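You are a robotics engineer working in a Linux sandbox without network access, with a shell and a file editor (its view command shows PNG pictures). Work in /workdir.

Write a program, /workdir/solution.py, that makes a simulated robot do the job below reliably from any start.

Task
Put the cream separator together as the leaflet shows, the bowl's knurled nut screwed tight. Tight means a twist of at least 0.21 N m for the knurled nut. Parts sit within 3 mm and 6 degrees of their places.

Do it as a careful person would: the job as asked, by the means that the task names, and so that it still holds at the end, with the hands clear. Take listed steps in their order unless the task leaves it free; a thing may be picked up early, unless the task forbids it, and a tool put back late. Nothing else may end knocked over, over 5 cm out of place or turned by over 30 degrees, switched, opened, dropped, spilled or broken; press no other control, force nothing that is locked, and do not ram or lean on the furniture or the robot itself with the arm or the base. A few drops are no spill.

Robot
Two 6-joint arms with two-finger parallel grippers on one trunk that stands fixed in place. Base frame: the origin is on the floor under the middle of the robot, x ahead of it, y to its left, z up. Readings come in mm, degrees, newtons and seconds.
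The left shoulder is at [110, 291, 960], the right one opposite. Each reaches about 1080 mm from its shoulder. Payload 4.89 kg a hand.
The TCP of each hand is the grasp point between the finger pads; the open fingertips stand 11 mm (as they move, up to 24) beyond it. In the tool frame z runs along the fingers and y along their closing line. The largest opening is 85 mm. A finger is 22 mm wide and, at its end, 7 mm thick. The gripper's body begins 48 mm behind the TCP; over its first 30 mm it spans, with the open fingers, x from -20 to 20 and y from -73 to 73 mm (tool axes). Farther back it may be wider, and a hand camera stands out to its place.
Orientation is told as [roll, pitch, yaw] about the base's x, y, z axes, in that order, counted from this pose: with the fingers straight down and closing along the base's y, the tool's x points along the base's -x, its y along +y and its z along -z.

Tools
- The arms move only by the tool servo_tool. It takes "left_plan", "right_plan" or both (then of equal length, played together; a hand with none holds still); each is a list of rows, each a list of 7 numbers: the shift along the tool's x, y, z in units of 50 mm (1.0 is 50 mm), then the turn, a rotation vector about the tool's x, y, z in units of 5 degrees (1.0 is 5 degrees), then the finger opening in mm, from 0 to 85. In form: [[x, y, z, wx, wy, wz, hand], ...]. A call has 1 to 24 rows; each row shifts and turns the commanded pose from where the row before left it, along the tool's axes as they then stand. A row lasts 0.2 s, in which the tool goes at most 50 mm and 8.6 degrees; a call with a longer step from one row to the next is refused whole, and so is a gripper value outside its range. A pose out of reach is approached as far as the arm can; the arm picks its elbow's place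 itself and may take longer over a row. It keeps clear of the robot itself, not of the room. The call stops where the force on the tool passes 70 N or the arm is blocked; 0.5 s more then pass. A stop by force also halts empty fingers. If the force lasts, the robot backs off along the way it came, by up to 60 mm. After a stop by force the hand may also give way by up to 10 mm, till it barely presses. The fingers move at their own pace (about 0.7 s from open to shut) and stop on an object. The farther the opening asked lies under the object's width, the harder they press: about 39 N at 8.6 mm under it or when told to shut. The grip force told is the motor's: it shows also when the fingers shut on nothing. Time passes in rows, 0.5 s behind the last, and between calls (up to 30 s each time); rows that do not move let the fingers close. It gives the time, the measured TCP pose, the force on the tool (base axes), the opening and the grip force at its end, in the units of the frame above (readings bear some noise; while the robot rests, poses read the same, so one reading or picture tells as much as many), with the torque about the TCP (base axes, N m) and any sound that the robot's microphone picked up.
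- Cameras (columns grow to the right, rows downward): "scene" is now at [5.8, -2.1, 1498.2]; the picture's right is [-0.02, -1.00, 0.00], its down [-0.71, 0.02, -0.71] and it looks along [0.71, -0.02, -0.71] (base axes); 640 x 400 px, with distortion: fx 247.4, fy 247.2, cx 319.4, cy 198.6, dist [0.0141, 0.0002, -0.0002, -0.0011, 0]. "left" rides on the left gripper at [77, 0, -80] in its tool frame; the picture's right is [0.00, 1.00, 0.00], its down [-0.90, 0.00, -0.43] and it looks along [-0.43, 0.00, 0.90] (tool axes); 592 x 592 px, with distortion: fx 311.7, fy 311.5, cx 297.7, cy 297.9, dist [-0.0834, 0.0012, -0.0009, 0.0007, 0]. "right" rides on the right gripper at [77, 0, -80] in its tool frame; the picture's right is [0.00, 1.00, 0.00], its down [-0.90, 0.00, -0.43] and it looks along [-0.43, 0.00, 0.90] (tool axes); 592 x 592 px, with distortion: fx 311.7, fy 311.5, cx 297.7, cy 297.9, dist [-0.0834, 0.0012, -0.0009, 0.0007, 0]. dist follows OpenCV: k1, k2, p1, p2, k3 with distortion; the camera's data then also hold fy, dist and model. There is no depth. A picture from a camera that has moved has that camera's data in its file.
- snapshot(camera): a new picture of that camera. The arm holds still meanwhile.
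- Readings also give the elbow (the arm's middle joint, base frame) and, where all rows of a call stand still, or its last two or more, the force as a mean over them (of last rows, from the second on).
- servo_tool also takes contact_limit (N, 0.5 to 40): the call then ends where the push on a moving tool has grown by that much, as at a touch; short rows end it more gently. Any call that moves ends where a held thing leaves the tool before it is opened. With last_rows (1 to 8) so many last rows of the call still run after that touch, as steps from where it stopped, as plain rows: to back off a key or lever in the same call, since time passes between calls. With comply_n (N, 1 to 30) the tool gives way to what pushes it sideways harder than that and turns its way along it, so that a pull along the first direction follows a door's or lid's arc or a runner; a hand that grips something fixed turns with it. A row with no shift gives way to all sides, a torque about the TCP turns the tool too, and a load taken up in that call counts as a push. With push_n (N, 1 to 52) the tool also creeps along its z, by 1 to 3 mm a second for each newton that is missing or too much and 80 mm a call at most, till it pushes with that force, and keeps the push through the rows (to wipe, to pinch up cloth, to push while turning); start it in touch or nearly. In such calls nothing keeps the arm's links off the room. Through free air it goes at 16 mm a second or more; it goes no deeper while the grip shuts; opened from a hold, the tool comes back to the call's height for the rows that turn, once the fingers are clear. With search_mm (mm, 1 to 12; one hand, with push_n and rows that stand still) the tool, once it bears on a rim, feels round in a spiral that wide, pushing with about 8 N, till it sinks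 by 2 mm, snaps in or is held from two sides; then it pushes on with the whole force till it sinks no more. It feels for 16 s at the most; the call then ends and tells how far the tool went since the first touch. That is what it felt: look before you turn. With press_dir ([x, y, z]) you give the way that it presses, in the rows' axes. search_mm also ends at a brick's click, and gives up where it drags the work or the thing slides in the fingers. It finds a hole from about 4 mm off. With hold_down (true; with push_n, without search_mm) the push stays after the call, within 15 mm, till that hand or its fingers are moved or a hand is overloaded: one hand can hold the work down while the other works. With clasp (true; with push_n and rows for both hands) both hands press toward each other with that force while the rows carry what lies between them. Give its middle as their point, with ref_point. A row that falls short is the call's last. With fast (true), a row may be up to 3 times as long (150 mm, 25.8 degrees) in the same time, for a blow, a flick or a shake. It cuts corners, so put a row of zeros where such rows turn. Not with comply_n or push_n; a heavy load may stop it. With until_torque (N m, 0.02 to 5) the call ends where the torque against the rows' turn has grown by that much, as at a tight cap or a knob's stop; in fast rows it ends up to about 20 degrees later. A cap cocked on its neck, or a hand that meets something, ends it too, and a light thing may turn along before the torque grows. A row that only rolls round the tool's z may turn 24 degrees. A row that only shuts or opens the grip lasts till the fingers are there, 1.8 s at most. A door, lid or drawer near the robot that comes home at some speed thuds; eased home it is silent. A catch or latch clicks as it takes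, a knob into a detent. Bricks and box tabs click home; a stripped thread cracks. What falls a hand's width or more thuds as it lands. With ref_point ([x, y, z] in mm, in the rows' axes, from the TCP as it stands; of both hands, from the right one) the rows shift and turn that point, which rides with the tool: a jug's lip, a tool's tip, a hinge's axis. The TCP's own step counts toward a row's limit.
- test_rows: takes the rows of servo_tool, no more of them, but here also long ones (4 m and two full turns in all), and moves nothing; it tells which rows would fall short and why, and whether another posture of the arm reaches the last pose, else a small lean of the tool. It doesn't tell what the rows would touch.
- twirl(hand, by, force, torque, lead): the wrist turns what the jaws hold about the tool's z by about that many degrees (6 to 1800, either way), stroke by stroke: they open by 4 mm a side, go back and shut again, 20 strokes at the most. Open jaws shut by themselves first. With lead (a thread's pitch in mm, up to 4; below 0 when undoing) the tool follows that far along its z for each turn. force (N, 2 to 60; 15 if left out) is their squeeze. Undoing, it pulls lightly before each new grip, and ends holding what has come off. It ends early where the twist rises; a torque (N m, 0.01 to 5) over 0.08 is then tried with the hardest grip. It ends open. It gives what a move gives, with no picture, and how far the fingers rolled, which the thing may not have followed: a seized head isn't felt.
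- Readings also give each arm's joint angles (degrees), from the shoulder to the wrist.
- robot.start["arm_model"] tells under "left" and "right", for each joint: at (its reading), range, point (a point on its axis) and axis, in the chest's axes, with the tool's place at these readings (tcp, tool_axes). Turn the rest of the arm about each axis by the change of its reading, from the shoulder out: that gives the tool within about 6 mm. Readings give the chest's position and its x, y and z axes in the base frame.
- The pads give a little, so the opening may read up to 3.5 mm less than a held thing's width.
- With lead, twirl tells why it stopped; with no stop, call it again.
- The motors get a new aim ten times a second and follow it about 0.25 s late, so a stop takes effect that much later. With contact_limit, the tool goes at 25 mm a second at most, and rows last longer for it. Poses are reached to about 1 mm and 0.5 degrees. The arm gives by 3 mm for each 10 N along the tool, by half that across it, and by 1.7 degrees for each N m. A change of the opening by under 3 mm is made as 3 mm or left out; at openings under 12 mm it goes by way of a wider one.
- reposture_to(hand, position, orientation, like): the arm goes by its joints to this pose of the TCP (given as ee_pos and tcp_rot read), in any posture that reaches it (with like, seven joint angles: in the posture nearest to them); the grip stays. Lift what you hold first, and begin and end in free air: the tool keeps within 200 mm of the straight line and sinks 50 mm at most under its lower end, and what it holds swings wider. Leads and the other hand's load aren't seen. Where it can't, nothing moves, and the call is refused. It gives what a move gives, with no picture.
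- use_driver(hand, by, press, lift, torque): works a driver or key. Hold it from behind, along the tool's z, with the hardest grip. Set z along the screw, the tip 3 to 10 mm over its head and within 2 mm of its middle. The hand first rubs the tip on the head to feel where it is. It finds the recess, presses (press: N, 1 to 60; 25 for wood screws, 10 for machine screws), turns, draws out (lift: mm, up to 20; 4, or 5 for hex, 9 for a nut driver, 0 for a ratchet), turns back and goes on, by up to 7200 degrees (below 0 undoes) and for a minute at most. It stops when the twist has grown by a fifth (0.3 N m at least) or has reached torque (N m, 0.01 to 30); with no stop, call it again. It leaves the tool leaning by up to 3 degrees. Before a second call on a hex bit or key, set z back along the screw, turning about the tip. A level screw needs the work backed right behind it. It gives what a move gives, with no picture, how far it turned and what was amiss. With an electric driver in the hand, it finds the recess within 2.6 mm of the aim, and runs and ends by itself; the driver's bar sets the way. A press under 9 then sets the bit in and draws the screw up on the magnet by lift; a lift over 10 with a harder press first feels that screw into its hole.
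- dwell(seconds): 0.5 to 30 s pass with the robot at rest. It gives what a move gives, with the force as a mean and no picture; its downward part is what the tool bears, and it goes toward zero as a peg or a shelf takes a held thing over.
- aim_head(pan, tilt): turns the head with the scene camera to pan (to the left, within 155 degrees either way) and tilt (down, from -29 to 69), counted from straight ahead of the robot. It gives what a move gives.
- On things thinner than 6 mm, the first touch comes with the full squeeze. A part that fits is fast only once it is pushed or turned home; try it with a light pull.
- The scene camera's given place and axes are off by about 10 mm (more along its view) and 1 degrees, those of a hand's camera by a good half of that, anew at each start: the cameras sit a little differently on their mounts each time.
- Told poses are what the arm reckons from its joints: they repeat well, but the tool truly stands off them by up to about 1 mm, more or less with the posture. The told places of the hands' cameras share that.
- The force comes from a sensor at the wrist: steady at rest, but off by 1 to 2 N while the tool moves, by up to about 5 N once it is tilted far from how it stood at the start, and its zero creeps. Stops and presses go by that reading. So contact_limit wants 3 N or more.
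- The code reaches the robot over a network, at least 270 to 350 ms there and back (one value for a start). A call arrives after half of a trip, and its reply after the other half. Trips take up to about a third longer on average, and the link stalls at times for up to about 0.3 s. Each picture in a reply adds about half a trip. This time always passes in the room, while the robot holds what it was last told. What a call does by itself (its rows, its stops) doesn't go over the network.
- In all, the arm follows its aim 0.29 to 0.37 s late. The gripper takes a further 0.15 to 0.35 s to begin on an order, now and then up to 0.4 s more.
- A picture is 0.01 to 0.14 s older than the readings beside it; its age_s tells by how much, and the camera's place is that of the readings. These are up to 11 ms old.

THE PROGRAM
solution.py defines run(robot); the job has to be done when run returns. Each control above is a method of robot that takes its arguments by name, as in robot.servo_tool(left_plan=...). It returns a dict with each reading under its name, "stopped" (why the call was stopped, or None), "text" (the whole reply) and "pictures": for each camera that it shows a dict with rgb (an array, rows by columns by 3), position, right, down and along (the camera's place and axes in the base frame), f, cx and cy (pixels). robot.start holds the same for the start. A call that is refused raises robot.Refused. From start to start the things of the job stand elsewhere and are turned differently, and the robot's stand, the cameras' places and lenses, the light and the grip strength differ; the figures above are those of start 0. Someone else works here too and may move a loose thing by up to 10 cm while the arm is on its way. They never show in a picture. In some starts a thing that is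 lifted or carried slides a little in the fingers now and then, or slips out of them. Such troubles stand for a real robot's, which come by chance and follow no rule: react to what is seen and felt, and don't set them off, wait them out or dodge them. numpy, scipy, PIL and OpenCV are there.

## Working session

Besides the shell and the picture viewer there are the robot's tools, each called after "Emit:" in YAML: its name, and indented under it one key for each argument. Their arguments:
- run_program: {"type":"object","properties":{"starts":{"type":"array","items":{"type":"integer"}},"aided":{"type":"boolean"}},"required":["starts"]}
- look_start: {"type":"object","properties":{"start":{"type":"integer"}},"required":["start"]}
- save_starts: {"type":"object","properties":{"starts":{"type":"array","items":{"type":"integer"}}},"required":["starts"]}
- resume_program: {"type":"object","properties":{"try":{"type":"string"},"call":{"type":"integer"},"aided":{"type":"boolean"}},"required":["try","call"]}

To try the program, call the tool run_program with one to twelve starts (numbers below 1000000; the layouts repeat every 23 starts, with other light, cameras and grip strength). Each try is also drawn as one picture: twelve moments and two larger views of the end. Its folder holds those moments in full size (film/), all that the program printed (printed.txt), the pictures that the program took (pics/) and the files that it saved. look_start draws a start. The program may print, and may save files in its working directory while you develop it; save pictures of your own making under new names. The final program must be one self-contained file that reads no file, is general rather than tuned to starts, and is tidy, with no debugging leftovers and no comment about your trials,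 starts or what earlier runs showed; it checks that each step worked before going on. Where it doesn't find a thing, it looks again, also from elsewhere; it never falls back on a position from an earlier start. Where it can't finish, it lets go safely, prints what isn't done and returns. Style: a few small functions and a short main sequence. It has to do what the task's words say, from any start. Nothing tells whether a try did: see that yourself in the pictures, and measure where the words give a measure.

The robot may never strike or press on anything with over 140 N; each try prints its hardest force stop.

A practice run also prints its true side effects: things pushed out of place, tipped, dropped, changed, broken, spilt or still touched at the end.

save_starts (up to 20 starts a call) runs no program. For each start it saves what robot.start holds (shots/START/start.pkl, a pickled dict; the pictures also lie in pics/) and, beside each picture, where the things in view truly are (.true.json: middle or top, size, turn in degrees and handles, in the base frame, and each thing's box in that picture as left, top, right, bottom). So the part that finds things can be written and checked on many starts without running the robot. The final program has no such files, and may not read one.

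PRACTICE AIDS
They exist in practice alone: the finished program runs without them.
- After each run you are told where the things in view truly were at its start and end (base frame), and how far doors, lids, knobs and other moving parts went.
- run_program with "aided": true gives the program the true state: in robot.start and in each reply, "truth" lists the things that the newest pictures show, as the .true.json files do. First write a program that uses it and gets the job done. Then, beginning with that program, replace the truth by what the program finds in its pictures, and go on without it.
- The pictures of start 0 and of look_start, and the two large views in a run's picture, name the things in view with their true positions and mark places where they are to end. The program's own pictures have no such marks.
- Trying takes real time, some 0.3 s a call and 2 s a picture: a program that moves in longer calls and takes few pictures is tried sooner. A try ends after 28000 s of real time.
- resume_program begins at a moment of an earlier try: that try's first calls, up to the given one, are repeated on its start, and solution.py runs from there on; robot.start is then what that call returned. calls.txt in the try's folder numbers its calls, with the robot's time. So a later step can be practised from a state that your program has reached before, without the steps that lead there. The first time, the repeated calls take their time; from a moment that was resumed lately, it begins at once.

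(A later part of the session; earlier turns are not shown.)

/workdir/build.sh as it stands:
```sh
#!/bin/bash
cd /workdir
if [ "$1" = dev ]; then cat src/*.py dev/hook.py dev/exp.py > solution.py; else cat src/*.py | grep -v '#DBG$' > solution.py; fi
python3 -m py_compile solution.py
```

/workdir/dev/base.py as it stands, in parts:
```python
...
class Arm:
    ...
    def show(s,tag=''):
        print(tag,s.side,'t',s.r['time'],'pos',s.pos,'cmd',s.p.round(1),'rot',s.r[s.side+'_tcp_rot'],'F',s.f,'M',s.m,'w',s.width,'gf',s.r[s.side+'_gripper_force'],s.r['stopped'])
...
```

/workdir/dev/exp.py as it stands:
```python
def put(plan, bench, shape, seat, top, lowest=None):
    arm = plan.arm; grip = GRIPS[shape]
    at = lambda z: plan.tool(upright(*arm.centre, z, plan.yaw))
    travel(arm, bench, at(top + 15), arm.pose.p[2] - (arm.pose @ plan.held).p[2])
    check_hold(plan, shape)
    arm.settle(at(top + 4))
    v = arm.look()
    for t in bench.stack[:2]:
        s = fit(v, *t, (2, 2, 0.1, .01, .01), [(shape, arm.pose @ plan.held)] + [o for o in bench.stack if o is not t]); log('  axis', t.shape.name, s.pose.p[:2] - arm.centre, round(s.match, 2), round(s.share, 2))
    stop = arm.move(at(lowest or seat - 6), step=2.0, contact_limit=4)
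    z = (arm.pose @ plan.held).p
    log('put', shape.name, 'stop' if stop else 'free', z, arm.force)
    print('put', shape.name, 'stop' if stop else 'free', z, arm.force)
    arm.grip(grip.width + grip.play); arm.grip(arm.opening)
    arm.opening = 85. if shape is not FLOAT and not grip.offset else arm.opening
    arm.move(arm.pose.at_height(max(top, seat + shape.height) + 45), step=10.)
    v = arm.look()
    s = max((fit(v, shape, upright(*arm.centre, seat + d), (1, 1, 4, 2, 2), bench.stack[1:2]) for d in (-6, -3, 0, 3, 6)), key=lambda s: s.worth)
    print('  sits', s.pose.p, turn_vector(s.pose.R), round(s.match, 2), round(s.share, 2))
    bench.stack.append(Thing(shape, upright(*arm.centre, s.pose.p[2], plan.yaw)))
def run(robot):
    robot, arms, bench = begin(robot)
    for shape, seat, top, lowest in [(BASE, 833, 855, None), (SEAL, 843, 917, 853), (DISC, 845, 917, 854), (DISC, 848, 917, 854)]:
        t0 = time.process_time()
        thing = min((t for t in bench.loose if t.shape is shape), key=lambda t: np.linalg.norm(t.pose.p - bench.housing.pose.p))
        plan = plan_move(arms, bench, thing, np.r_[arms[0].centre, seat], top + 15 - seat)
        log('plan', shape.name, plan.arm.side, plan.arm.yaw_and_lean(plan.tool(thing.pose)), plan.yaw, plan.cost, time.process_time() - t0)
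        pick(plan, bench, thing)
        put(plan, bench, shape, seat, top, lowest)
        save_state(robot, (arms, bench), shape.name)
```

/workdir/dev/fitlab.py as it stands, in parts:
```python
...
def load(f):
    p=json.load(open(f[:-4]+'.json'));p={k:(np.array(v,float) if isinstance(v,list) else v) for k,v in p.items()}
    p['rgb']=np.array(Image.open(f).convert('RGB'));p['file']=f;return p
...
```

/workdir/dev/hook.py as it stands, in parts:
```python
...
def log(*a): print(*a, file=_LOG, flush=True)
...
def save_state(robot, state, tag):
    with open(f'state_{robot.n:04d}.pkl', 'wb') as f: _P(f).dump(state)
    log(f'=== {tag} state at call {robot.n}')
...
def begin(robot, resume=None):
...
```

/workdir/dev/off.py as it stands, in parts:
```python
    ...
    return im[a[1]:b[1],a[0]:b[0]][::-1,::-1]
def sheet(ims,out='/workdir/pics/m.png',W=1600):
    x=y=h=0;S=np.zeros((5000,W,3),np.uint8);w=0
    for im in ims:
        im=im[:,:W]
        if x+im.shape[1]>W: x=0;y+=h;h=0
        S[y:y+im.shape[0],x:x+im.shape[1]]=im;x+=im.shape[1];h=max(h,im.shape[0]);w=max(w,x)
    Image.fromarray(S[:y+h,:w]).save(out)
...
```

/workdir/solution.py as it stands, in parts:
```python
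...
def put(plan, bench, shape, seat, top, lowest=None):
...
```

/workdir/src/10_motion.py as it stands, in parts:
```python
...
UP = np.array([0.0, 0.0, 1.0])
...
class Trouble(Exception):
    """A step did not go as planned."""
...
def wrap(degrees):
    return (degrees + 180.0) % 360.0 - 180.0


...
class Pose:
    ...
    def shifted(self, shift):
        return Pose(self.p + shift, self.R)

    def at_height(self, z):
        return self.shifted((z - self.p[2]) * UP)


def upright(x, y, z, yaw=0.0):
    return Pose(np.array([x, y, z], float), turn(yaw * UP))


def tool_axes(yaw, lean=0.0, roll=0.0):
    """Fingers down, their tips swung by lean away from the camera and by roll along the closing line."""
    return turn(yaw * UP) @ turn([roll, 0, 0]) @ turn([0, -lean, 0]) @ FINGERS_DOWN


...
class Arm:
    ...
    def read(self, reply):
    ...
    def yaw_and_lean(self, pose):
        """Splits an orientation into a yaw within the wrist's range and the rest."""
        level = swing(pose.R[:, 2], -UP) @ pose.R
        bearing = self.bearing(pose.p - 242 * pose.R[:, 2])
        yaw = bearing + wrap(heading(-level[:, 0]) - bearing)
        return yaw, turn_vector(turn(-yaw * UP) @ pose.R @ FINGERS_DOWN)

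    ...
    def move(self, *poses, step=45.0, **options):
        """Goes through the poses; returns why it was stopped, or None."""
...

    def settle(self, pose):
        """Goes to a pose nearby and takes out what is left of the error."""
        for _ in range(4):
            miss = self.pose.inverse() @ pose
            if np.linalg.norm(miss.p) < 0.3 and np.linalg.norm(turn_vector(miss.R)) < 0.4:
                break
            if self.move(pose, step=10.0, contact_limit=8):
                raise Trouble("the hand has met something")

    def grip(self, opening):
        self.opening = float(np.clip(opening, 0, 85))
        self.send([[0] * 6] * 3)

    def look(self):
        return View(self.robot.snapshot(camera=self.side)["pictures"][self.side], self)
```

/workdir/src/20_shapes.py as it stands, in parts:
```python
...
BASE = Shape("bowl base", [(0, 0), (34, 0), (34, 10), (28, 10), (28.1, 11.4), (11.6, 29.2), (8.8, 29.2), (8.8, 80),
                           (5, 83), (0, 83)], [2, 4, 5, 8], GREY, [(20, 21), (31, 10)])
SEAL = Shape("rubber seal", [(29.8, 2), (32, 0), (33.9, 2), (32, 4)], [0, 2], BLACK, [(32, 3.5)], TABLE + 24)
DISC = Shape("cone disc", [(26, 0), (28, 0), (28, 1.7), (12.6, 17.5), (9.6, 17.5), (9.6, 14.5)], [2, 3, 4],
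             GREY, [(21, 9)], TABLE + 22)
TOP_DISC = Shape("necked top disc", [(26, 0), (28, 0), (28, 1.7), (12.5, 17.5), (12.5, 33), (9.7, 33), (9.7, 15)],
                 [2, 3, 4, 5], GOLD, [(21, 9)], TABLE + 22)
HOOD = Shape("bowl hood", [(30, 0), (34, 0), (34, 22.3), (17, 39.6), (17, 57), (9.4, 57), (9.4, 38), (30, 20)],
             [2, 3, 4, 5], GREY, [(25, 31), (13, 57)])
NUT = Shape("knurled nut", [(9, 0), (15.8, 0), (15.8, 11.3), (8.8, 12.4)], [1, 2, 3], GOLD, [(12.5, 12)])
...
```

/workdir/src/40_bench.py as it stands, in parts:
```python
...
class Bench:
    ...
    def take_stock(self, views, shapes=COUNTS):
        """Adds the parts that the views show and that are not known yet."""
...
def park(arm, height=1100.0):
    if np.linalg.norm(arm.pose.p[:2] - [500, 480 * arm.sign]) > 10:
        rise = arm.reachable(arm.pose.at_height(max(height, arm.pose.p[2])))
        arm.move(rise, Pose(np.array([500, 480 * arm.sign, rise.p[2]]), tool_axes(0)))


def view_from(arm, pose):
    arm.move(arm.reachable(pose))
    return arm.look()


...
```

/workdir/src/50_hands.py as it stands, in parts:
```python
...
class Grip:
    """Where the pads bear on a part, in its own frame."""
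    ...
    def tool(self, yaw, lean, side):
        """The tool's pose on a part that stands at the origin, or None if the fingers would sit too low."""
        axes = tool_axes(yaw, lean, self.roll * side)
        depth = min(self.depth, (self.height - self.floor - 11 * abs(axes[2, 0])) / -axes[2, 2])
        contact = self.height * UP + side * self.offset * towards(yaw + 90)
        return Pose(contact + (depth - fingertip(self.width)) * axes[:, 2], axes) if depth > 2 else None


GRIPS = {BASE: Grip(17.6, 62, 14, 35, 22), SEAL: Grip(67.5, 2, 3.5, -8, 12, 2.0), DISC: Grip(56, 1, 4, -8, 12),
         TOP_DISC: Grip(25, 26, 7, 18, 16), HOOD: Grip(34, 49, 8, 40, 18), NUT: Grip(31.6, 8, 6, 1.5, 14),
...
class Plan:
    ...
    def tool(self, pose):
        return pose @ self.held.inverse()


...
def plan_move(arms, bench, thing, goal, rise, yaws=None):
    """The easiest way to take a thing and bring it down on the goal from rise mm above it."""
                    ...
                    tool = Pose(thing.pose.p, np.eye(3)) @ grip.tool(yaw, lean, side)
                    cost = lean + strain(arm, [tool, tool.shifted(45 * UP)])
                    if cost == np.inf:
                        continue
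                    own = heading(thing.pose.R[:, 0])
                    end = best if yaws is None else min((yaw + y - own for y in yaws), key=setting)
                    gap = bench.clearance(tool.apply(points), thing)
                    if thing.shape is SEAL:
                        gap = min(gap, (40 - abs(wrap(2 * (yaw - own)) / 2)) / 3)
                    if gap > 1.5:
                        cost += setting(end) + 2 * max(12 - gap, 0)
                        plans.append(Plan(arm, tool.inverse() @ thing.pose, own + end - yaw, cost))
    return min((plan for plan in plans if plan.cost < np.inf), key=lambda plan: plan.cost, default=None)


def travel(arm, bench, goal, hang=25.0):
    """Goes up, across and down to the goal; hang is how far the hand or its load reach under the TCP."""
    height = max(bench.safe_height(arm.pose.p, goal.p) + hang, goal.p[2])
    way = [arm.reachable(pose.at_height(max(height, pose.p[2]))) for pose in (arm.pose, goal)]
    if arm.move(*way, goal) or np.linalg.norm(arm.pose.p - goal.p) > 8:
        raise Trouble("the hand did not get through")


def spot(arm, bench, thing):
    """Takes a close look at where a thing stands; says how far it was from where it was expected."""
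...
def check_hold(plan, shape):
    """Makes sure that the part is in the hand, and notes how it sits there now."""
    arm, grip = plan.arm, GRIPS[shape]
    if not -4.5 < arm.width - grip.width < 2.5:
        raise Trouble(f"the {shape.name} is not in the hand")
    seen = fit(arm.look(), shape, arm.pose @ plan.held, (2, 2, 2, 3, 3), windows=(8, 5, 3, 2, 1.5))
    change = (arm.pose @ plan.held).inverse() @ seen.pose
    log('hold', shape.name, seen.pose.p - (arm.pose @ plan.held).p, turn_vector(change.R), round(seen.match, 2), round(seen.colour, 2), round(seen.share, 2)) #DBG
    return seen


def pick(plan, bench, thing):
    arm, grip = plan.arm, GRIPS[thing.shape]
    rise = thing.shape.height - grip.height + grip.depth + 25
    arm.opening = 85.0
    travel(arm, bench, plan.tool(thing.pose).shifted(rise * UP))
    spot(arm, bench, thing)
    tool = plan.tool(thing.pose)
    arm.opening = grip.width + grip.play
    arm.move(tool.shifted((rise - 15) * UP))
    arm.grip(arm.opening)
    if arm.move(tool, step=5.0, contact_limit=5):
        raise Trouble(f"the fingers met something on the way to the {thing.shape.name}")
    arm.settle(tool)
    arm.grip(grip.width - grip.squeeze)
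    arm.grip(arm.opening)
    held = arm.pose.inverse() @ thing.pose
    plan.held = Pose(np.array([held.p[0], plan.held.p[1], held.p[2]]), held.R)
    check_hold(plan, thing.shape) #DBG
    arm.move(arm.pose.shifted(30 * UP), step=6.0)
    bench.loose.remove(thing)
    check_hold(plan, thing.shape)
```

```bash
cd /workdir && sed -n '/survey state/,$p' runs/009_start0/log.txt | cut -c1-260 | head -75
```

```text
=== survey state at call 32
plan bowl base left (np.float64(9.795540757502819), array([0., 0., 0.])) -41.15359687292201 0.0 0.05235603999999938
  #33 servo l t100.8 [655.0, 522.8, 871.0] [-0.1, 0.2, 9.8] F[-0.6, -0.2, 0.0] M[0.03, -0.08, 0.02] w85.1 g0.1   
  #34 snap left
spot bowl base [655.06 523.42 740.04] [-0.37  0.62  0.04] 0.83 0.8 1.0
  #35 servo l t103.7 [655.3, 523.0, 857.8] [-0.1, 0.3, 9.8] F[0.1, 0.4, 0.2] M[-0.05, 0.02, 0.0] w39.6 g0.0   
  #36 servo l t105.3 [655.3, 523.0, 857.8] [-0.1, 0.3, 9.8] F[0.1, 0.4, 0.0] M[-0.05, 0.02, 0.0] w39.6 g0.0   
  #37 servo l t108.7 [655.1, 523.7, 812.0] [0.2, 0.0, 9.8] F[-0.2, 0.7, -0.2] M[-0.09, -0.03, 0.02] w39.6 g0.0 {'contact_limit': 5}  
  #38 servo l t110.1 [655.1, 523.7, 812.0] [0.2, 0.0, 9.8] F[-0.3, 0.7, -0.2] M[-0.1, -0.04, 0.02] w39.6 g0.0 {'contact_limit': 8}  
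  #39 servo l t111.5 [655.1, 523.7, 812.0] [0.2, 0.0, 9.8] F[-0.3, 0.8, -0.3] M[-0.12, -0.04, 0.01] w39.6 g0.1 {'contact_limit': 8}  
  #40 servo l t113.0 [654.9, 522.8, 812.0] [-0.4, -0.4, 9.8] F[-0.2, 0.9, 0.3] M[-0.12, -0.04, 0.0] w39.6 g0.0 {'contact_limit': 8}  
  #41 servo l t114.4 [655.1, 523.7, 812.1] [0.2, 0.0, 9.8] F[-0.1, 0.7, 0.5] M[-0.09, -0.03, 0.01] w39.6 g0.1 {'contact_limit': 8}  
  #42 servo l t116.6 [655.0, 523.7, 812.0] [0.2, 0.0, 9.8] F[-0.8, 0.6, 1.1] M[-0.02, -0.06, 0.01] w17.5 g38.8   
  #43 servo l t118.2 [655.0, 523.7, 812.0] [0.2, 0.0, 9.8] F[-0.5, 1.1, 0.3] M[-0.1, -0.06, 0.01] w17.5 g38.8   
  #44 snap left
hold bowl base [ 0.36 -0.09 -0.19] [ 0.52 -1.01  0.  ] 0.81 1.0 0.64
  #45 servo l t121.3 [654.8, 523.7, 842.2] [0.2, 0.0, 9.8] F[-0.1, 0.6, -2.5] M[-0.08, -0.03, 0.01] w17.5 g38.4   
  #46 snap left
hold bowl base [ 0.55 -0.04 -0.08] [ 0.46 -1.22  0.  ] 0.85 1.0 0.63
  #47 servo l t126.8 [750.1, -1.1, 944.3] [0.1, -0.1, -31.2] F[0.1, 0.7, -1.8] M[-0.08, 0.02, 0.01] w17.5 g39.0   
  #48 snap left
hold bowl base [ 0.05 -0.01  0.47] [ 0.28 -0.45  0.  ] 0.8 1.0 0.59
  #49 servo l t129.4 [750.1, -0.2, 931.0] [0.1, 0.0, -31.7] F[0.1, 0.6, -1.7] M[-0.08, 0.03, 0.0] w17.5 g38.4 {'contact_limit': 8}  
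  #50 servo l t130.8 [750.0, -0.3, 930.1] [0.1, 0.0, -31.2] F[0.0, 0.1, -1.7] M[-0.01, 0.01, 0.01] w17.5 g38.3 {'contact_limit': 8}  
  #51 servo l t132.3 [750.0, -1.3, 931.6] [0.1, 0.0, -31.2] F[0.8, 0.2, -1.8] M[-0.02, 0.12, 0.0] w17.5 g38.6 {'contact_limit': 8}  
  #52 servo l t133.7 [750.1, -0.2, 930.9] [0.1, 0.0, -31.2] F[-0.1, 0.3, -2.0] M[-0.03, 0.0, 0.0] w17.5 g38.6 {'contact_limit': 8}  
  #53 snap left
  axis housing [-0.03  0.3 ] 0.87 0.68
  #54 servo l t138.5 [750.0, -0.4, 905.2] [0.4, 0.2, -31.6] F[-0.5, 0.6, -1.7] M[-0.08, -0.06, 0.01] w17.5 g39.3 {'contact_limit': 4} stopped in row 16 (left hand): the force on the tool changed by as much as was asked; the commanded pose now l 
put bowl base stop [750.06   0.15 833.2 ] [-0.5  0.6 -1.7]
  #55 servo l t140.5 [750.0, -0.4, 905.4] [0.4, 0.2, -31.6] F[0.3, 0.4, 0.3] M[-0.06, 0.06, 0.01] w39.6 g0.1   
  #56 servo l t142.2 [750.0, -0.5, 905.4] [0.4, 0.2, -31.6] F[0.2, 0.3, -0.1] M[-0.04, 0.03, 0.01] w39.6 g0.2   
  #57 servo l t144.8 [750.1, -0.6, 960.5] [0.4, 0.2, -31.6] F[-0.2, 0.6, -0.9] M[-0.07, -0.02, -0.01] w85.1 g0.1   
  #58 snap left
=== bowl base state at call 58
plan rubber seal left (np.float64(-1.2373865880344024), array([0., 0., 0.])) -30.12066952738479 0.6666666666666666 0.043932676999997256
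  #59 servo l t149.7 [825.3, 268.7, 810.2] [-0.1, 0.1, -1.1] F[0.0, 0.2, 0.4] M[-0.02, 0.01, 0.01] w85.1 g0.0   
  #60 snap left
spot rubber seal [824.66 268.52 764.01] [-0.42  0.53  0.01] 0.75 1.0 1.0
  #61 servo l t152.3 [824.9, 268.0, 794.6] [-0.1, 0.1, -1.1] F[-0.6, 0.5, 0.4] M[-0.06, -0.07, 0.02] w79.2 g0.0   
  #62 servo l t153.9 [824.9, 268.0, 794.5] [-0.1, 0.1, -1.1] F[-0.5, 0.2, 0.4] M[-0.03, -0.06, 0.02] w79.2 g0.0   
  #63 servo l t156.2 [824.7, 268.9, 779.6] [0.2, -0.2, -1.5] F[-0.2, 0.5, 0.6] M[-0.07, -0.03, 0.02] w79.2 g0.0 {'contact_limit': 5}  
  #64 servo l t157.6 [824.7, 268.8, 779.6] [0.2, -0.2, -1.5] F[-0.1, 0.4, 0.8] M[-0.06, -0.03, 0.01] w79.2 g0.0 {'contact_limit': 8}  
  #65 servo l t158.9 [824.7, 268.0, 778.8] [-0.3, 0.3, -1.0] F[-0.2, 0.0, 0.4] M[0.0, -0.03, 0.01] w79.2 g0.0 {'contact_limit': 8}  
  #66 servo l t160.3 [824.7, 268.8, 779.8] [0.3, -0.2, -1.0] F[0.2, 0.3, 0.3] M[-0.02, 0.03, 0.0] w79.2 g0.1 {'contact_limit': 8}  
  #67 servo l t161.8 [824.5, 268.5, 778.6] [-0.3, -0.2, -1.5] F[0.0, 0.7, -0.3] M[-0.1, 0.0, 0.01] w79.2 g0.1 {'contact_limit': 8}  
  #68 servo l t163.8 [824.6, 268.6, 778.6] [-0.3, -0.2, -1.5] F[0.1, 0.8, -0.2] M[-0.11, 0.03, 0.0] w65.7 g0.1   
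  #69 servo l t165.4 [824.6, 268.6, 778.6] [-0.3, -0.2, -1.5] F[-0.3, 0.8, 0.0] M[-0.11, -0.03, 0.0] w65.7 g0.8   
  #70 snap left
hold rubber seal [ 2.03  0.08 -3.18] [-0.2  -2.43 -0.  ] 0.64 1.0 0.72
  #71 servo l t168.4 [824.4, 268.0, 809.4] [-0.3, -0.2, -1.5] F[-0.8, 0.8, -0.9] M[-0.11, -0.12, 0.0] w65.3 g0.1   
  #72 snap left
hold rubber seal [-2.6   0.16  3.34] [0.88 3.22 0.  ] 0.06 0.14 0.72
  #73 servo l t173.0 [750.2, -0.7, 946.5] [-0.2, 0.0, -31.5] F[-0.1, 0.2, 0.1] M[-0.02, -0.02, 0.0] w65.3 g0.0   
  #74 snap left
hold rubber seal [-1.48  1.3   3.72] [-0.77  5.08 -0.  ] 0.1 0.0 0.72
  #75 servo l t175.4 [750.5, -0.7, 935.4] [-0.2, 0.0, -31.5] F[-0.6, 0.8, -0.5] M[-0.09, -0.08, 0.02] w65.3 g0.2 {'contact_limit': 8}  
  #76 servo l t176.8 [750.5, -0.6, 935.5] [-0.6, -0.3, -31.5] F[-0.5, 0.7, -0.2] M[-0.1, -0.07, 0.02] w65.3 g0.2 {'contact_limit': 8}  
  #77 servo l t178.2 [750.5, 0.5, 935.6] [-0.6, -0.3, -32.0] F[-0.5, 0.5, 0.1] M[-0.06, -0.08, 0.02] w65.3 g0.0 {'contact_limit': 8}  
  #78 servo l t179.6 [749.5, -0.9, 935.4] [0.0, -0.4, -31.5] F[-0.3, 0.8, 0.5] M[-0.11, -0.04, 0.01] w65.3 g0.0 {'contact_limit': 8}  
  #79 snap left
  axis housing [ 0.16 -0.1 ] 0.86 0.82
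  axis bowl base [0.28 0.42] 0.81 0.89
  #80 servo l t186.1 [749.5, -0.7, 888.2] [-0.2, 0.0, -31.5] F[-0.3, 0.5, 0.0] M[-0.08, -0.04, 0.0] w65.3 g0.1 {'contact_limit': 4}  
  #81 servo l t189.5 [749.7, -0.9, 868.0] [-0.2, 0.0, -31.5] F[-0.4, 0.9, 0.5] M[-0.11, -0.06, 0.02] w65.3 g0.0 {'contact_limit': 4}  
put rubber seal free [749.68  -0.95 853.4 ] [-0.4  0.9  0.5]
  #82 servo l t191.5 [749.7, -1.0, 868.1] [-0.2, 0.0, -31.5] F[-0.6, 1.0, 0.3] M[-0.15, -0.08, 0.03] w79.2 g0.1   
  #83 servo l t193.1 [749.7, -1.0, 868.1] [-0.2, 0.0, -31.5] F[-0.5, 0.9, 0.4] M[-0.12, -0.07, 0.02] w79.2 g0.1   
  #84 servo l t196.5 [749.5, -1.1, 962.1] [-0.2, 0.0, -31.5] F[-0.6, -0.1, -0.3] M[0.01, -0.09, -0.01] w85.1 g0.0   
  #85 snap left
=== rubber seal state at call 85
plan cone disc left (np.float64(-19.220068654927097), array([0., 0., 0.])) -12.137987460492095 0.0 0.06901419700000133
  #86 servo l t200.8 [740.6, 183.8, 823.9] [0.0, 0.4, -19.3] F[-0.7, 1.0, 0.3] M[-0.13, -0.11, 0.0] w85.1 g0.1   
  #87 snap left
spot cone disc [740.28 183.04 762.11] [-0.09  0.24  0.11] 0.96 0.83 1.0
```

```bash
cd /workdir && cat > dev/show.py <<'EOF'
import sys,pickle,cv2,numpy as np,glob
from PIL import Image
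# show.py run n1 n2 ... [crop=x0,y0,x1,y1] [sc=]
run=glob.glob(f'/workdir/runs/{sys.argv[1]}*')[0];crop=(0,0,592,592);sc=1;ims=[]
for a in sys.argv[2:]:
    if a.startswith('crop='): crop=tuple(map(int,a[5:].split(',')));continue
    if a.startswith('sc='): sc=float(a[3:]);continue
    im=cv2.imdecode(pickle.load(open(f'{run}/v{int(a):04d}.pkl','rb'))[2],1)[::-1,::-1]
    im=im[crop[1]:crop[3],crop[0]:crop[2]];im=cv2.resize(im,None,fx=sc,fy=sc,interpolation=cv2.INTER_CUBIC if sc>1 else cv2.INTER_AREA)
    im=np.ascontiguousarray((255*(im/255)**.7).astype(np.uint8));cv2.putText(im,a,(4,14),0,.5,(255,255,0),1);ims.append(im)
x=y=h=w=0;S=np.zeros((4000,1500,3),np.uint8)
for im in ims:
    if x+im.shape[1]>1500: x=0;y+=h;h=0
    S[y:y+im.shape[0],x:x+im.shape[1]]=im;x+=im.shape[1];h=max(h,im.shape[0]);w=max(w,x)
Image.fromarray(S[:y+h,:w]).save('/workdir/pics/m.png')
EOF
grep -E '^(spot|hold|put|  axis)|snap' runs/009_start0/log.txt | tail -28 | cut -c1-200; python3 dev/show.py 009 crop=130,60,460,390 60 70 72 58 87 96 98 100
```

```text
put rubber seal free [749.68  -0.95 853.4 ] [-0.4  0.9  0.5]
  #85 snap left
  #87 snap left
spot cone disc [740.28 183.04 762.11] [-0.09  0.24  0.11] 0.96 0.83 1.0
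  #97 snap left
hold cone disc [-0.19  0.21  0.5 ] [-0.04 -0.09 -0.  ] 0.8 0.89 0.71
  #99 snap left
hold cone disc [0.12 0.16 0.36] [-0.13 -0.58  0.  ] 0.77 1.0 0.71
  #101 snap left
hold cone disc [-0.09  0.09  0.35] [-0.05 -0.03 -0.  ] 0.64 1.0 0.71
  #106 snap left
  axis housing [-0.11  0.19] 0.86 0.71
  axis bowl base [0.09 0.69] 0.81 0.73
put cone disc free [750.25  -0.66 853.4 ] [-0.3  0.8  0. ]
  #112 snap left
  #114 snap left
spot cone disc [655.1  182.55 762.06] [-0.19  0.43  0.06] 0.95 0.75 1.0
  #124 snap left
hold cone disc [0.04 0.01 0.5 ] [-0.48  0.21 -0.  ] 0.8 0.89 0.73
  #126 snap left
hold cone disc [0.13 0.13 0.4 ] [-0.63  0.27 -0.  ] 0.8 1.0 0.73
  #128 snap left
hold cone disc [ 0.23 -0.12  0.51] [-0.56 -0.03 -0.  ] 0.67 1.0 0.72
  #130 snap left
  axis housing [-0.11  0.31] 0.87 0.71
  axis bowl base [0.04 0.63] 0.76 0.49
put cone disc free [750.4   -0.06 852.6 ] [-0.6  0.5  0.3]
  #136 snap leftTraceback (most recent call last):
  File "/workdir/dev/show.py", line 8, in <module>
    im=cv2.imdecode(pickle.load(open(f'{run}/v{int(a):04d}.pkl','rb'))[2],1)[::-1,::-1]
                                ~~~~^^^^^^^^^^^^^^^^^^^^^^^^^^^^^^^^^
FileNotFoundError: [Errno 2] No such file or directory: '/workdir/runs/009_start0/v0096.pkl'
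```

```bash
cd /workdir && python3 dev/show.py 009 crop=110,60,480,390 60 70 72 58 87 99 106 136
```

```text
(no output)
```

View /workdir/pics/m.png

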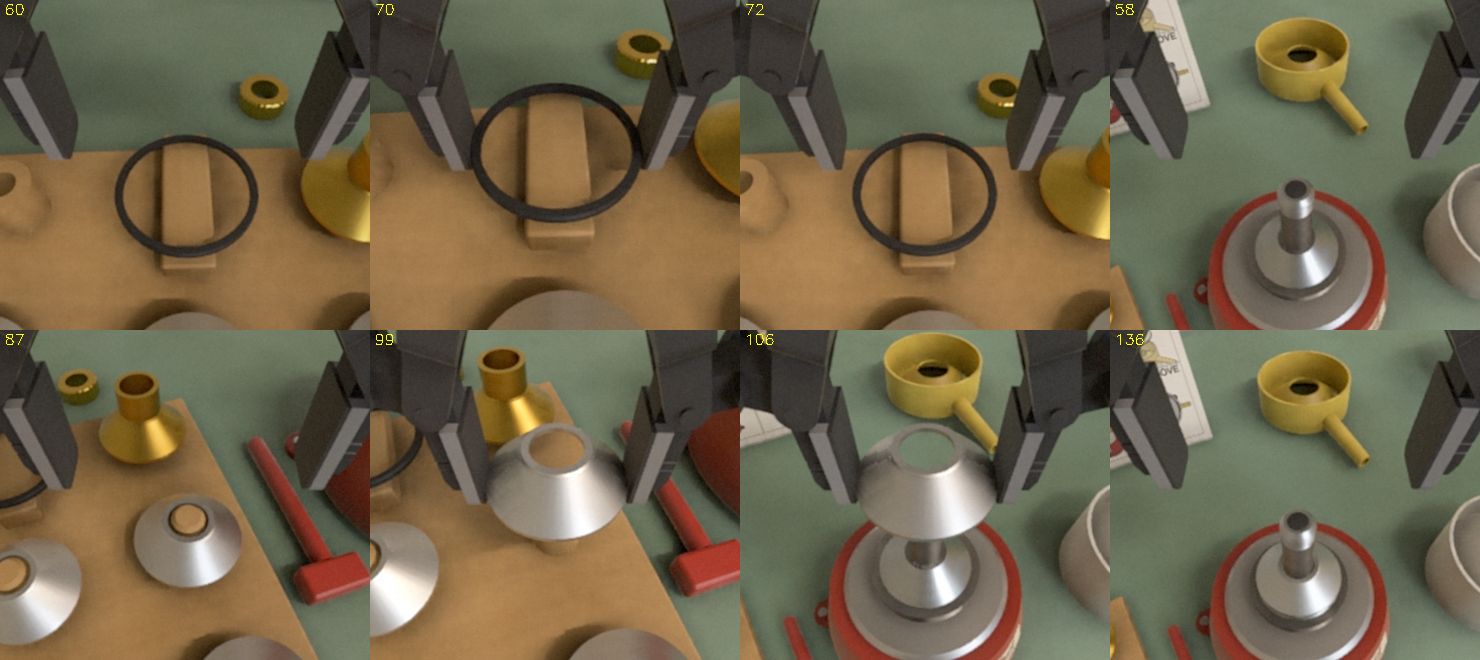

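```bash
cd /workdir && python3 - <<'EOF'
p='/workdir/src/10_motion.py';s=open(p).read()
a=s.index('    def settle(');b=s.index('    def grip(')
s=s[:a]+'''    def settle(self, pose):
        """Goes to a pose nearby and takes out what is left of the error."""
        for share in (1.0, 0.7, 0.7):
            miss = pose.p - self.pose.p
            if np.linalg.norm(miss[:2]) < 0.55 and abs(miss[2]) < 1:
                break
            if self.move(pose.shifted((share - 1) * miss), step=10.0, contact_limit=8):
                raise Trouble("the hand has met something")

'''+s[b:]
open(p,'w').write(s)
p='/workdir/src/50_hands.py';s=open(p).read()
s=s.replace("SEAL: Grip(67.5, 2, 3.5, -8, 12, 2.0)","SEAL: Grip(67.5, 2, 4.5, -8, 12, 8.0)").replace("if not -4.5 < arm.width - grip.width < 2.5:","if not -4.5 < arm.width - grip.width < 2.5 and shape is not SEAL:")
s=s.replace("""    arm.grip(grip.width - grip.squeeze)
    arm.grip(arm.opening)
""","""    arm.grip(grip.width - grip.squeeze)
""").replace("    check_hold(plan, thing.shape) #DBG\n","")
open(p,'w').write(s)
p='/workdir/dev/exp.py';s=open(p).read()
s=s.replace("begin(robot)","begin(robot, '/workdir/runs/009_start0/state_0058.pkl')")
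s=s.replace("[(BASE, 833, 855, None), (SEAL, 843, 917, 853), (DISC, 845, 917, 854), (DISC, 848, 917, 854)]","[(SEAL, 843, 917, 854)] + [(DISC, 848 + 2.5 * i, 917, 854 if i < 2 else None) for i in range(6)] + [(TOP_DISC, 863, 917, None), (HOOD, 847, 917, None)]")
s=s.replace("    v = arm.look()\n    for t in bench.stack[:2]:","    v = shape is SEAL and arm.look()\n    for t in bench.stack[:2] if v else []:")
s=s.replace("arm.grip(grip.width + grip.play); arm.grip(arm.opening)","arm.grip(grip.width + grip.play)")
open(p,'w').write(s)
EOF
./build.sh dev
```

```text
(no output)
```

Emit:
resume_program:
  try: "009_start0"
  call: 58

```text
start 0: the program crashed; ended at 459 s after 141 calls; force stops 0; side effects: none; picture: runs/010_start0/film.png
truly, at the start (base frame, mm): bowl base middle [655.0, 524.0, 781.0], turned -161.0 degrees; rubber seal middle [825.0, 268.0, 766.0], turned -90.0 degrees; cone disc middle [655.0, 183.0, 771.0], turned -90.0 degrees; cone disc middle [655.0, 268.0, 771.0], turned -90.0 degrees; cone disc middle [654.0, 353.0, 771.0], turned -90.0 degrees; cone disc middle [740.0, 183.0, 771.0], turned -90.0 degrees; cone disc middle [740.0, 268.0, 771.0], turned -90.0 degrees; cone disc middle [739.0, 353.0, 771.0], turned -90.0 degrees; necked top disc middle [825.0, 183.0, 778.0], turned -90.0 degrees; bowl hood middle [871.0, 494.0, 768.0], turned 143.0 degrees; skim milk spout middle [686.0, -232.0, 777.0], turned 88.0 degrees; cream spout middle [975.0, -172.0, 765.0], turned 180.0 degrees; float chamber middle [668.0, -433.0, 763.0], turned 13.0 degrees; float middle [630.0, 70.0, 756.0], turned -32.0 degrees; milk tank middle [882.0, -469.0, 791.0], turned 6.0 degrees; tap peg middle [748.0, 112.0, 747.0],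 turned -92.0 degrees
truly, at the end (base frame, mm): bowl base middle [750.0, 0.0, 874.0], turned 158.0 degrees; rubber seal middle [824.0, 269.0, 766.0], turned -90.0 degrees; cone disc middle [750.0, 0.0, 859.0], turned -101.0 degrees; cone disc middle [750.0, 0.0, 865.0], turned -108.0 degrees; cone disc middle [750.0, -1.0, 871.0], turned -114.0 degrees; cone disc middle [750.0, 0.0, 856.0], turned -101.0 degrees; cone disc middle [750.0, 0.0, 862.0], turned -109.0 degrees; cone disc middle [750.0, 0.0, 868.0], turned -114.0 degrees; necked top disc middle [750.0, -1.0, 881.0], turned -104.0 degrees; bowl hood middle [954.0, 457.0, 768.0], turned 143.0 degrees; skim milk spout middle [686.0, -232.0, 777.0], turned 88.0 degrees; cream spout middle [975.0, -172.0, 765.0], turned 180.0 degrees; float chamber middle [668.0, -433.0, 763.0], turned 13.0 degrees; float middle [630.0, 70.0, 756.0], turned -32.0 degrees; milk tank middle [882.0, -469.0, 791.0], turned 6.0 degrees; tap peg middle [748.0, 112.0, 747.0], turned -92.0 degrees
put rubber seal free [750.49  -0.52 853.7 ] [-0.3  0.5  0. ]
  sits [750.09  -0.55 848.97] [-0.61 -0.22  0.  ] 0.29 0.88
put cone disc free [749.51  -0.51 855.4 ] [-0.4  0.7  0.1]
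  sits [750.02   0.21 848.51] [-0.4   0.06  0.  ] 0.84 0.75
put cone disc free [750.4   -0.89 853.2 ] [-0.1  0.6  0.2]
  sits [749.45  -0.1  851.39] [0.11 0.49 0.  ] 0.82 0.77
put cone disc stop [750.55  -0.44 855.8 ] [-0.7 -0.5  0.9]
  sits [749.58  -0.45 854.53] [0.28 0.26 0.  ] 0.77 0.78
put cone disc stop [749.85  -0.08 857.1 ] [-0.8  1.  -0.5]
  sits [749.93  -0.14 856.66] [0.08 0.02 0.  ] 0.81 0.77
put cone disc stop [750.06  -0.96 859.8 ] [-0.2  0.9  1.3]
  sits [749.5   -0.36 860.19] [-0.1   0.19  0.  ] 0.78 0.77
put cone disc stop [750.14  -1.05 862.8 ] [-0.6  0.5  0.8]
  sits [749.96  -0.91 862.31] [-0.22 -0.26  0.  ] 0.78 0.76
put necked top disc stop [749.91  -0.49 864.8 ] [-0.7  0.4  1. ]
  sits [750.08  -0.52 865.12] [0.32 0.1  0.  ] 0.77 0.85
Traceback (most recent call last):
  File "solution.py", line 902, in run
    pick(plan, bench, thing)
    ~~~~^^^^^^^^^^^^^^^^^^^^
  File "solution.py", line 810, in pick
    spot(arm, bench, thing)
    ~~~~^^^^^^^^^^^^^^^^^^^
  File "solution.py", line 789, in spot
    raise Trouble(f"the {thing.shape.name} is not where it was")
<run_path>.Trouble: the bowl hood is not where it was
```

```bash
cd /workdir && head -20 runs/010_start0/log.txt | cut -c1-200; grep -E '^(spot|hold)' runs/010_start0/log.txt | cut -c1-120 | tail -22;  python3 dev/show.py 010 crop=110,60,480,390 $(grep snap runs/010_start0/log.txt | head -3 | sed 's/.*#//;s/ .*//')
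```

```text
plan rubber seal left (np.float64(-1.2373865880344024), array([0., 0., 0.])) -30.12066952738479 2.1190646895296177 0.04538172600000001
  #59 servo l t149.5 [825.4, 267.8, 810.6] [-0.1, 0.1, -1.2] F[0.0, 0.6, 0.2] M[-0.07, 0.0, 0.01] w85.1 g0.1   
  #60 snap left
spot rubber seal [824.62 268.62 764.04] [-0.45  0.63  0.04] 0.72 1.0 1.0
  #61 servo l t151.5 [824.7, 269.5, 794.8] [-0.1, 0.1, -1.2] F[0.0, 0.7, 0.0] M[-0.08, -0.01, -0.01] w79.2 g0.1   
  #62 servo l t153.2 [824.8, 269.5, 794.9] [-0.1, 0.1, -1.2] F[0.1, 0.6, 0.3] M[-0.07, 0.01, 0.01] w79.2 g0.0   
  #63 servo l t155.3 [824.3, 268.4, 778.0] [0.4, -0.4, -1.2] F[-0.4, 0.1, -0.4] M[-0.01, -0.05, 0.02] w79.2 g0.2 {'contact_limit': 5}  
  #64 servo l t157.6 [824.3, 268.4, 778.0] [0.4, -0.4, -1.2] F[0.0, 0.3, 0.0] M[-0.02, 0.0, 0.01] w59.7 g0.5   
  #65 servo l t160.0 [824.3, 268.4, 807.8] [0.4, -0.4, -1.2] F[-0.1, 0.6, 0.0] M[-0.08, -0.02, -0.01] w59.1 g0.0   
  #66 snap left
hold rubber seal [-0.05  0.28 -0.7 ] [-0.56 -1.58  0.  ] 0.04 0.14 0.56
  #67 servo l t164.6 [750.2, -0.5, 947.1] [0.1, -0.5, -31.2] F[0.1, 0.9, 0.4] M[-0.12, 0.0, 0.01] w59.1 g0.0   
  #68 snap left
hold rubber seal [ 1.12 -0.05 -0.44] [ 1.95  1.27 -0.  ] 0.09 0.0 0.56
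  #69 servo l t167.1 [749.9, -0.5, 935.2] [0.6, -0.2, -31.7] F[-0.6, 0.1, 0.5] M[-0.02, -0.09, 0.01] w59.1 g0.0 {'contact_limit': 8}  
  #70 snap left
  axis housing [0.02 0.06] 0.85 0.81
  axis bowl base [0.14 0.59] 0.83 0.9
  #71 servo l t173.5 [749.8, -0.3, 888.6] [0.2, -0.4, -31.3] F[-0.5, 0.5, 0.1] M[-0.06, -0.05, 0.01] w59.1 g0.0 {'contact_limit': 4}  
  #72 servo l t176.9 [750.2, -0.4, 867.7] [0.2, -0.4, -31.3] F[-0.3, 0.5, 0.0] M[-0.06, -0.04, 0.01] w59.1 g0.1 {'contact_limit': 4}  
spot cone disc [740.18 182.68 762.09] [-0.18 -0.12  0.09] 0.91 0.83 1.0
hold cone disc [0.02 0.06 0.59] [-0.43 -0.2   0.  ] 0.76 1.0 0.71
hold cone disc [ 0.12 -0.02  0.53] [-0.55  0.01  0.  ] 0.67 1.0 0.7
spot cone disc [655.43 182.61 762.11] [0.14 0.48 0.11] 0.94 0.83 1.0
hold cone disc [-0.15  0.17  0.31] [ 0.04 -0.25  0.  ] 0.81 0.89 0.74
hold cone disc [-0.13  0.12  0.38] [ 0.51 -0.16 -0.  ] 0.65 1.0 0.75
spot cone disc [739.87 268.   762.09] [-0.12  0.36  0.09] 0.91 0.58 1.0
hold cone disc [-0.1   0.31  0.35] [-0.47 -0.29 -0.  ] 0.79 1.0 0.69
hold cone disc [-0.11  0.14  0.21] [-0.59  0.05  0.  ] 0.6 0.89 0.7
spot cone disc [654.97 267.24 762.13] [-0.13 -0.12  0.13] 0.91 0.67 1.0
hold cone disc [-0.41  0.16  0.12] [-0.63  0.36  0.  ] 0.76 1.0 0.7
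hold cone disc [-0.41  0.15  0.49] [-1.    0.27  0.  ] 0.64 1.0 0.69
spot cone disc [739.33 353.11 762.1 ] [-0.25  0.69  0.1 ] 0.94 0.75 1.0
hold cone disc [0.28 0.06 0.39] [ 0.23 -0.28  0.  ] 0.84 1.0 0.73
hold cone disc [ 0.12 -0.16  0.51] [ 0.37 -0.19  0.  ] 0.62 1.0 0.73
spot cone disc [654.56 352.54 762.11] [-0.06  0.06  0.11] 0.96 0.75 1.0
hold cone disc [-0.32  0.12  0.19] [-0.31  0.25  0.  ] 0.88 1.0 0.73
hold cone disc [-0.24  0.2   0.31] [-0.14  0.02 -0.  ] 0.66 1.0 0.73
spot necked top disc [825.05 183.59 761.97] [ 0.13 -0.15 -0.03] 0.85 0.89 1.0
hold necked top disc [0.1  0.13 0.23] [-0.09  0.02  0.  ] 0.7 0.75 0.74
hold necked top disc [0.26 0.02 0.16] [-0.22 -0.48  0.  ] 0.71 1.0 0.74
spot bowl hood [871.83 492.42 740.  ] [ 0.72 -1.17  0.  ] 0.02 0.0 1.0
```

View /workdir/pics/m.png

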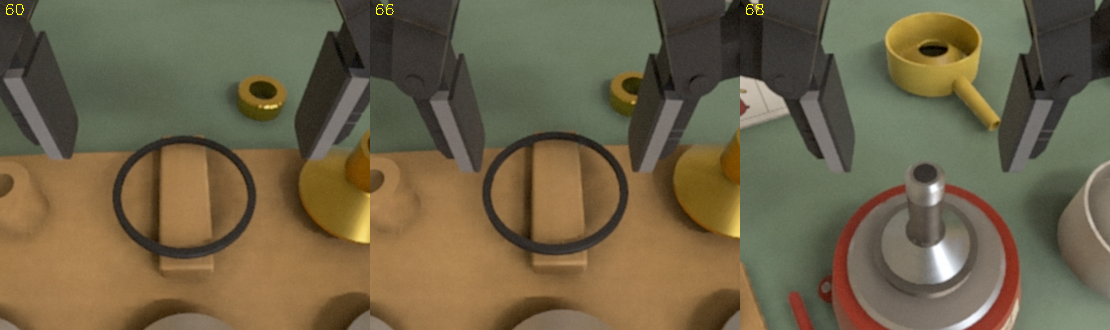

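```bash
cd /workdir && cp dev/exp.py dev/exp_bowl.py && cat > dev/exp.py <<'EOF'
def run(robot):
    robot, arms, bench = begin(robot, '/workdir/runs/009_start0/state_0058.pkl')
    a = arms[0]; thing = next(t for t in bench.loose if t.shape is SEAL)
    for g, side, w in [(Grip(67.5, 2, 5, -8, 12), 0, 50), (Grip(4, 2, 5, -8, 12, 12, 31.8), 1, 0)]:
        a.opening = 85.
        a.move(a.pose.at_height(max(a.pose.p[2], 850)))
        travel(a, bench, (thing.pose @ g.tool(0, 0, side)).shifted(35 * UP))
        spot(a, bench, thing)
        T = thing.pose @ g.tool(0, 0, side)
        a.grip(g.width + g.play)
        a.move(T, step=5., contact_limit=5); a.settle(T)
        a.grip(w); a.grip(w); a.look(); print(a.width, a.reply['left_gripper_force'], a.force)
        a.move(T.shifted(12 * UP), step=3.); a.look(); print(a.width, a.reply['left_gripper_force'], a.force)
        if side: a.move(T.shifted(60 * UP)); a.look()
        a.move(T, step=3.); a.grip(g.width + g.play); a.move(T.shifted(35 * UP), step=5.)
EOF
./build.sh dev
```

```text
(no output)
```

Emit:
resume_program:
  try: "009_start0"
  call: 58

```text
start 0: the program ran to its end; ended at 207 s after 32 calls; force stops 0; side effects: none; picture: runs/011_start0/film.png
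truly, at the start (base frame, mm): bowl base middle [655.0, 524.0, 781.0], turned -161.0 degrees; rubber seal middle [825.0, 268.0, 766.0], turned -90.0 degrees; cone disc middle [655.0, 183.0, 771.0], turned -90.0 degrees; cone disc middle [655.0, 268.0, 771.0], turned -90.0 degrees; cone disc middle [654.0, 353.0, 771.0], turned -90.0 degrees; cone disc middle [740.0, 183.0, 771.0], turned -90.0 degrees; cone disc middle [740.0, 268.0, 771.0], turned -90.0 degrees; cone disc middle [739.0, 353.0, 771.0], turned -90.0 degrees; necked top disc middle [825.0, 183.0, 778.0], turned -90.0 degrees; bowl hood middle [871.0, 494.0, 768.0], turned 143.0 degrees; skim milk spout middle [686.0, -232.0, 777.0], turned 88.0 degrees; cream spout middle [975.0, -172.0, 765.0], turned 180.0 degrees; float chamber middle [668.0, -433.0, 763.0], turned 13.0 degrees; float middle [630.0, 70.0, 756.0], turned -32.0 degrees; milk tank middle [882.0, -469.0, 791.0], turned 6.0 degrees; tap peg middle [748.0, 112.0, 747.0], turned -92.0 degrees
truly, at the end (base frame, mm): bowl base middle [750.0, 0.0, 874.0], turned 158.0 degrees; rubber seal middle [825.0, 270.0, 766.0], turned -90.0 degrees; cone disc middle [655.0, 183.0, 771.0], turned -90.0 degrees; cone disc middle [655.0, 268.0, 771.0], turned -90.0 degrees; cone disc middle [654.0, 353.0, 771.0], turned -90.0 degrees; cone disc middle [740.0, 183.0, 771.0], turned -90.0 degrees; cone disc middle [740.0, 268.0, 771.0], turned -90.0 degrees; cone disc middle [739.0, 353.0, 771.0], turned -90.0 degrees; necked top disc middle [825.0, 183.0, 778.0], turned -90.0 degrees; bowl hood middle [871.0, 494.0, 768.0], turned 143.0 degrees; skim milk spout middle [686.0, -232.0, 777.0], turned 88.0 degrees; cream spout middle [975.0, -172.0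, 765.0], turned 180.0 degrees; float chamber middle [668.0, -433.0, 763.0], turned 13.0 degrees; float middle [630.0, 70.0, 756.0], turned -32.0 degrees; milk tank middle [882.0, -469.0, 791.0], turned 6.0 degrees; tap peg middle [748.0, 112.0, 747.0], turned -92.0 degrees
50.5 0.9 [-0.8  1.1  0.3]
50.5 0.0 [-0.3  0.1  0. ]
5.9 37.5 [-0.6  0.5  0.3]
5.9 37.5 [-0.8  0.6 -0.2]
```

```bash
cd /workdir && python3 dev/show.py 011 crop=110,60,480,390 $(grep snap runs/011_start0/log.txt | sed 's/.*#//;s/ .*//')
```

```text
(no output)
```

View /workdir/pics/m.png

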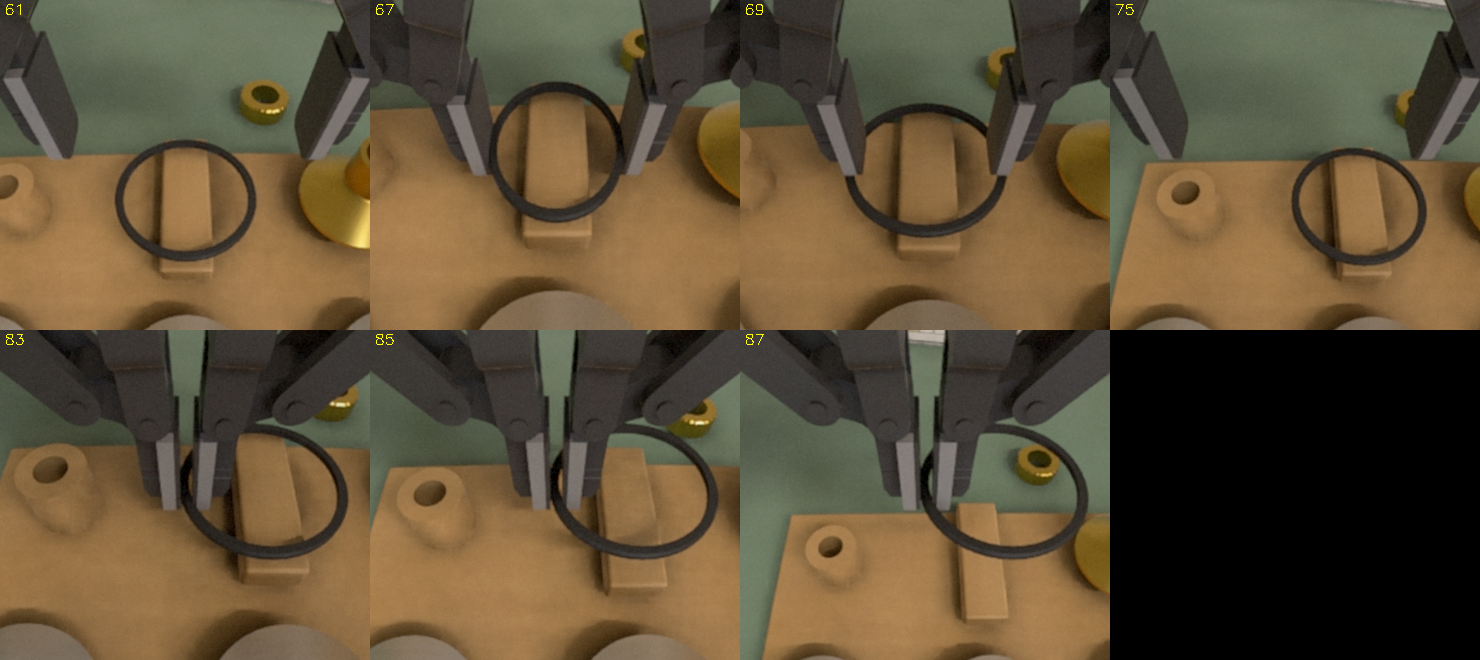

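```bash
cd /workdir
python3 - <<'EOF'
p='/workdir/src/50_hands.py';s=open(p).read()
s=s.replace("SEAL: Grip(67.5, 2, 4.5, -8, 12, 8.0)","SEAL: Grip(6, 2, 4.5, -8, 9, 12, 31.8, 15)").replace(" and shape is not SEAL:",":")
s=s.replace("tool_axes(yaw, lean, self.roll * side)","tool_axes(yaw, lean, -self.roll * side)")
s=s.replace("(40 - abs(wrap(2 * (yaw - own)) / 2)) / 3","(20 - abs(wrap(2 * (yaw - own)) / 2))")
open(p,'w').write(s)
p='/workdir/dev/exp_bowl.py';s=open(p).read()
a=s.index('def run(')
open('/workdir/dev/exp_put.py','w').write(s[:a]+'''def fetch(arms, bench, shape, seat, top, yaws=None):
    for _ in range(3):
        thing = min((t for t in bench.loose if t.shape is shape), key=lambda t: np.linalg.norm(t.pose.p - bench.housing.pose.p))
        plan = plan_move(arms, bench, thing, np.r_[arms[0].centre, seat], top + 15 - seat, yaws)
        log('plan', shape.name, plan.arm.side, plan.arm.yaw_and_lean(plan.tool(thing.pose)), plan.yaw, plan.cost)
        park(arms[plan.arm is arms[0]])
        try:
            pick(plan, bench, thing); return plan
        except Trouble as e:
            print(e); bench.loose.remove(thing); plan.arm.opening = 85.
            bench.take_stock([view_from(plan.arm, plan.arm.pose.shifted(110 * UP))], [shape])
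def tr(robot, *names):
    print([(t['name'], np.round(t['centre'], 1).tolist(), t['yaw']) for t in robot.truth if any(n in t['name'] for n in names)])
''')
EOF
cp dev/exp_put.py dev/exp.py; cat >> dev/exp.py <<'EOF'
def run(robot):
    robot, arms, bench = begin(robot, '/workdir/runs/009_start0/state_0058.pkl')
    for shape, seat, top, lowest in [(SEAL, 843, 917, 852)] + [(DISC, 847.5 + 3 * i, 917, 855 if i < 3 else None) for i in range(6)] + [(TOP_DISC, 865, 917, None), (HOOD, 847, 917, None)]:
        plan = fetch(arms, bench, shape, seat, top)
        put(plan, bench, shape, seat, top, lowest)
        save_state(robot, (arms, bench), shape.name)
    plan = fetch(arms, bench, NUT, 904, 917)
    arm = plan.arm
    at = lambda z: plan.tool(upright(*arm.centre, z, plan.yaw))
    travel(arm, bench, at(930), 40); check_hold(plan, NUT); arm.settle(at(920))
    save_state(robot, (arms, bench), 'nut above')
    arm.move(at(900), step=1.0, contact_limit=4); print('nut', (arm.pose @ plan.held).p, arm.force); arm.look()
    save_state(robot, (arms, bench), 'nut on')
EOF
./build.sh dev
```

```text
(no output)
```

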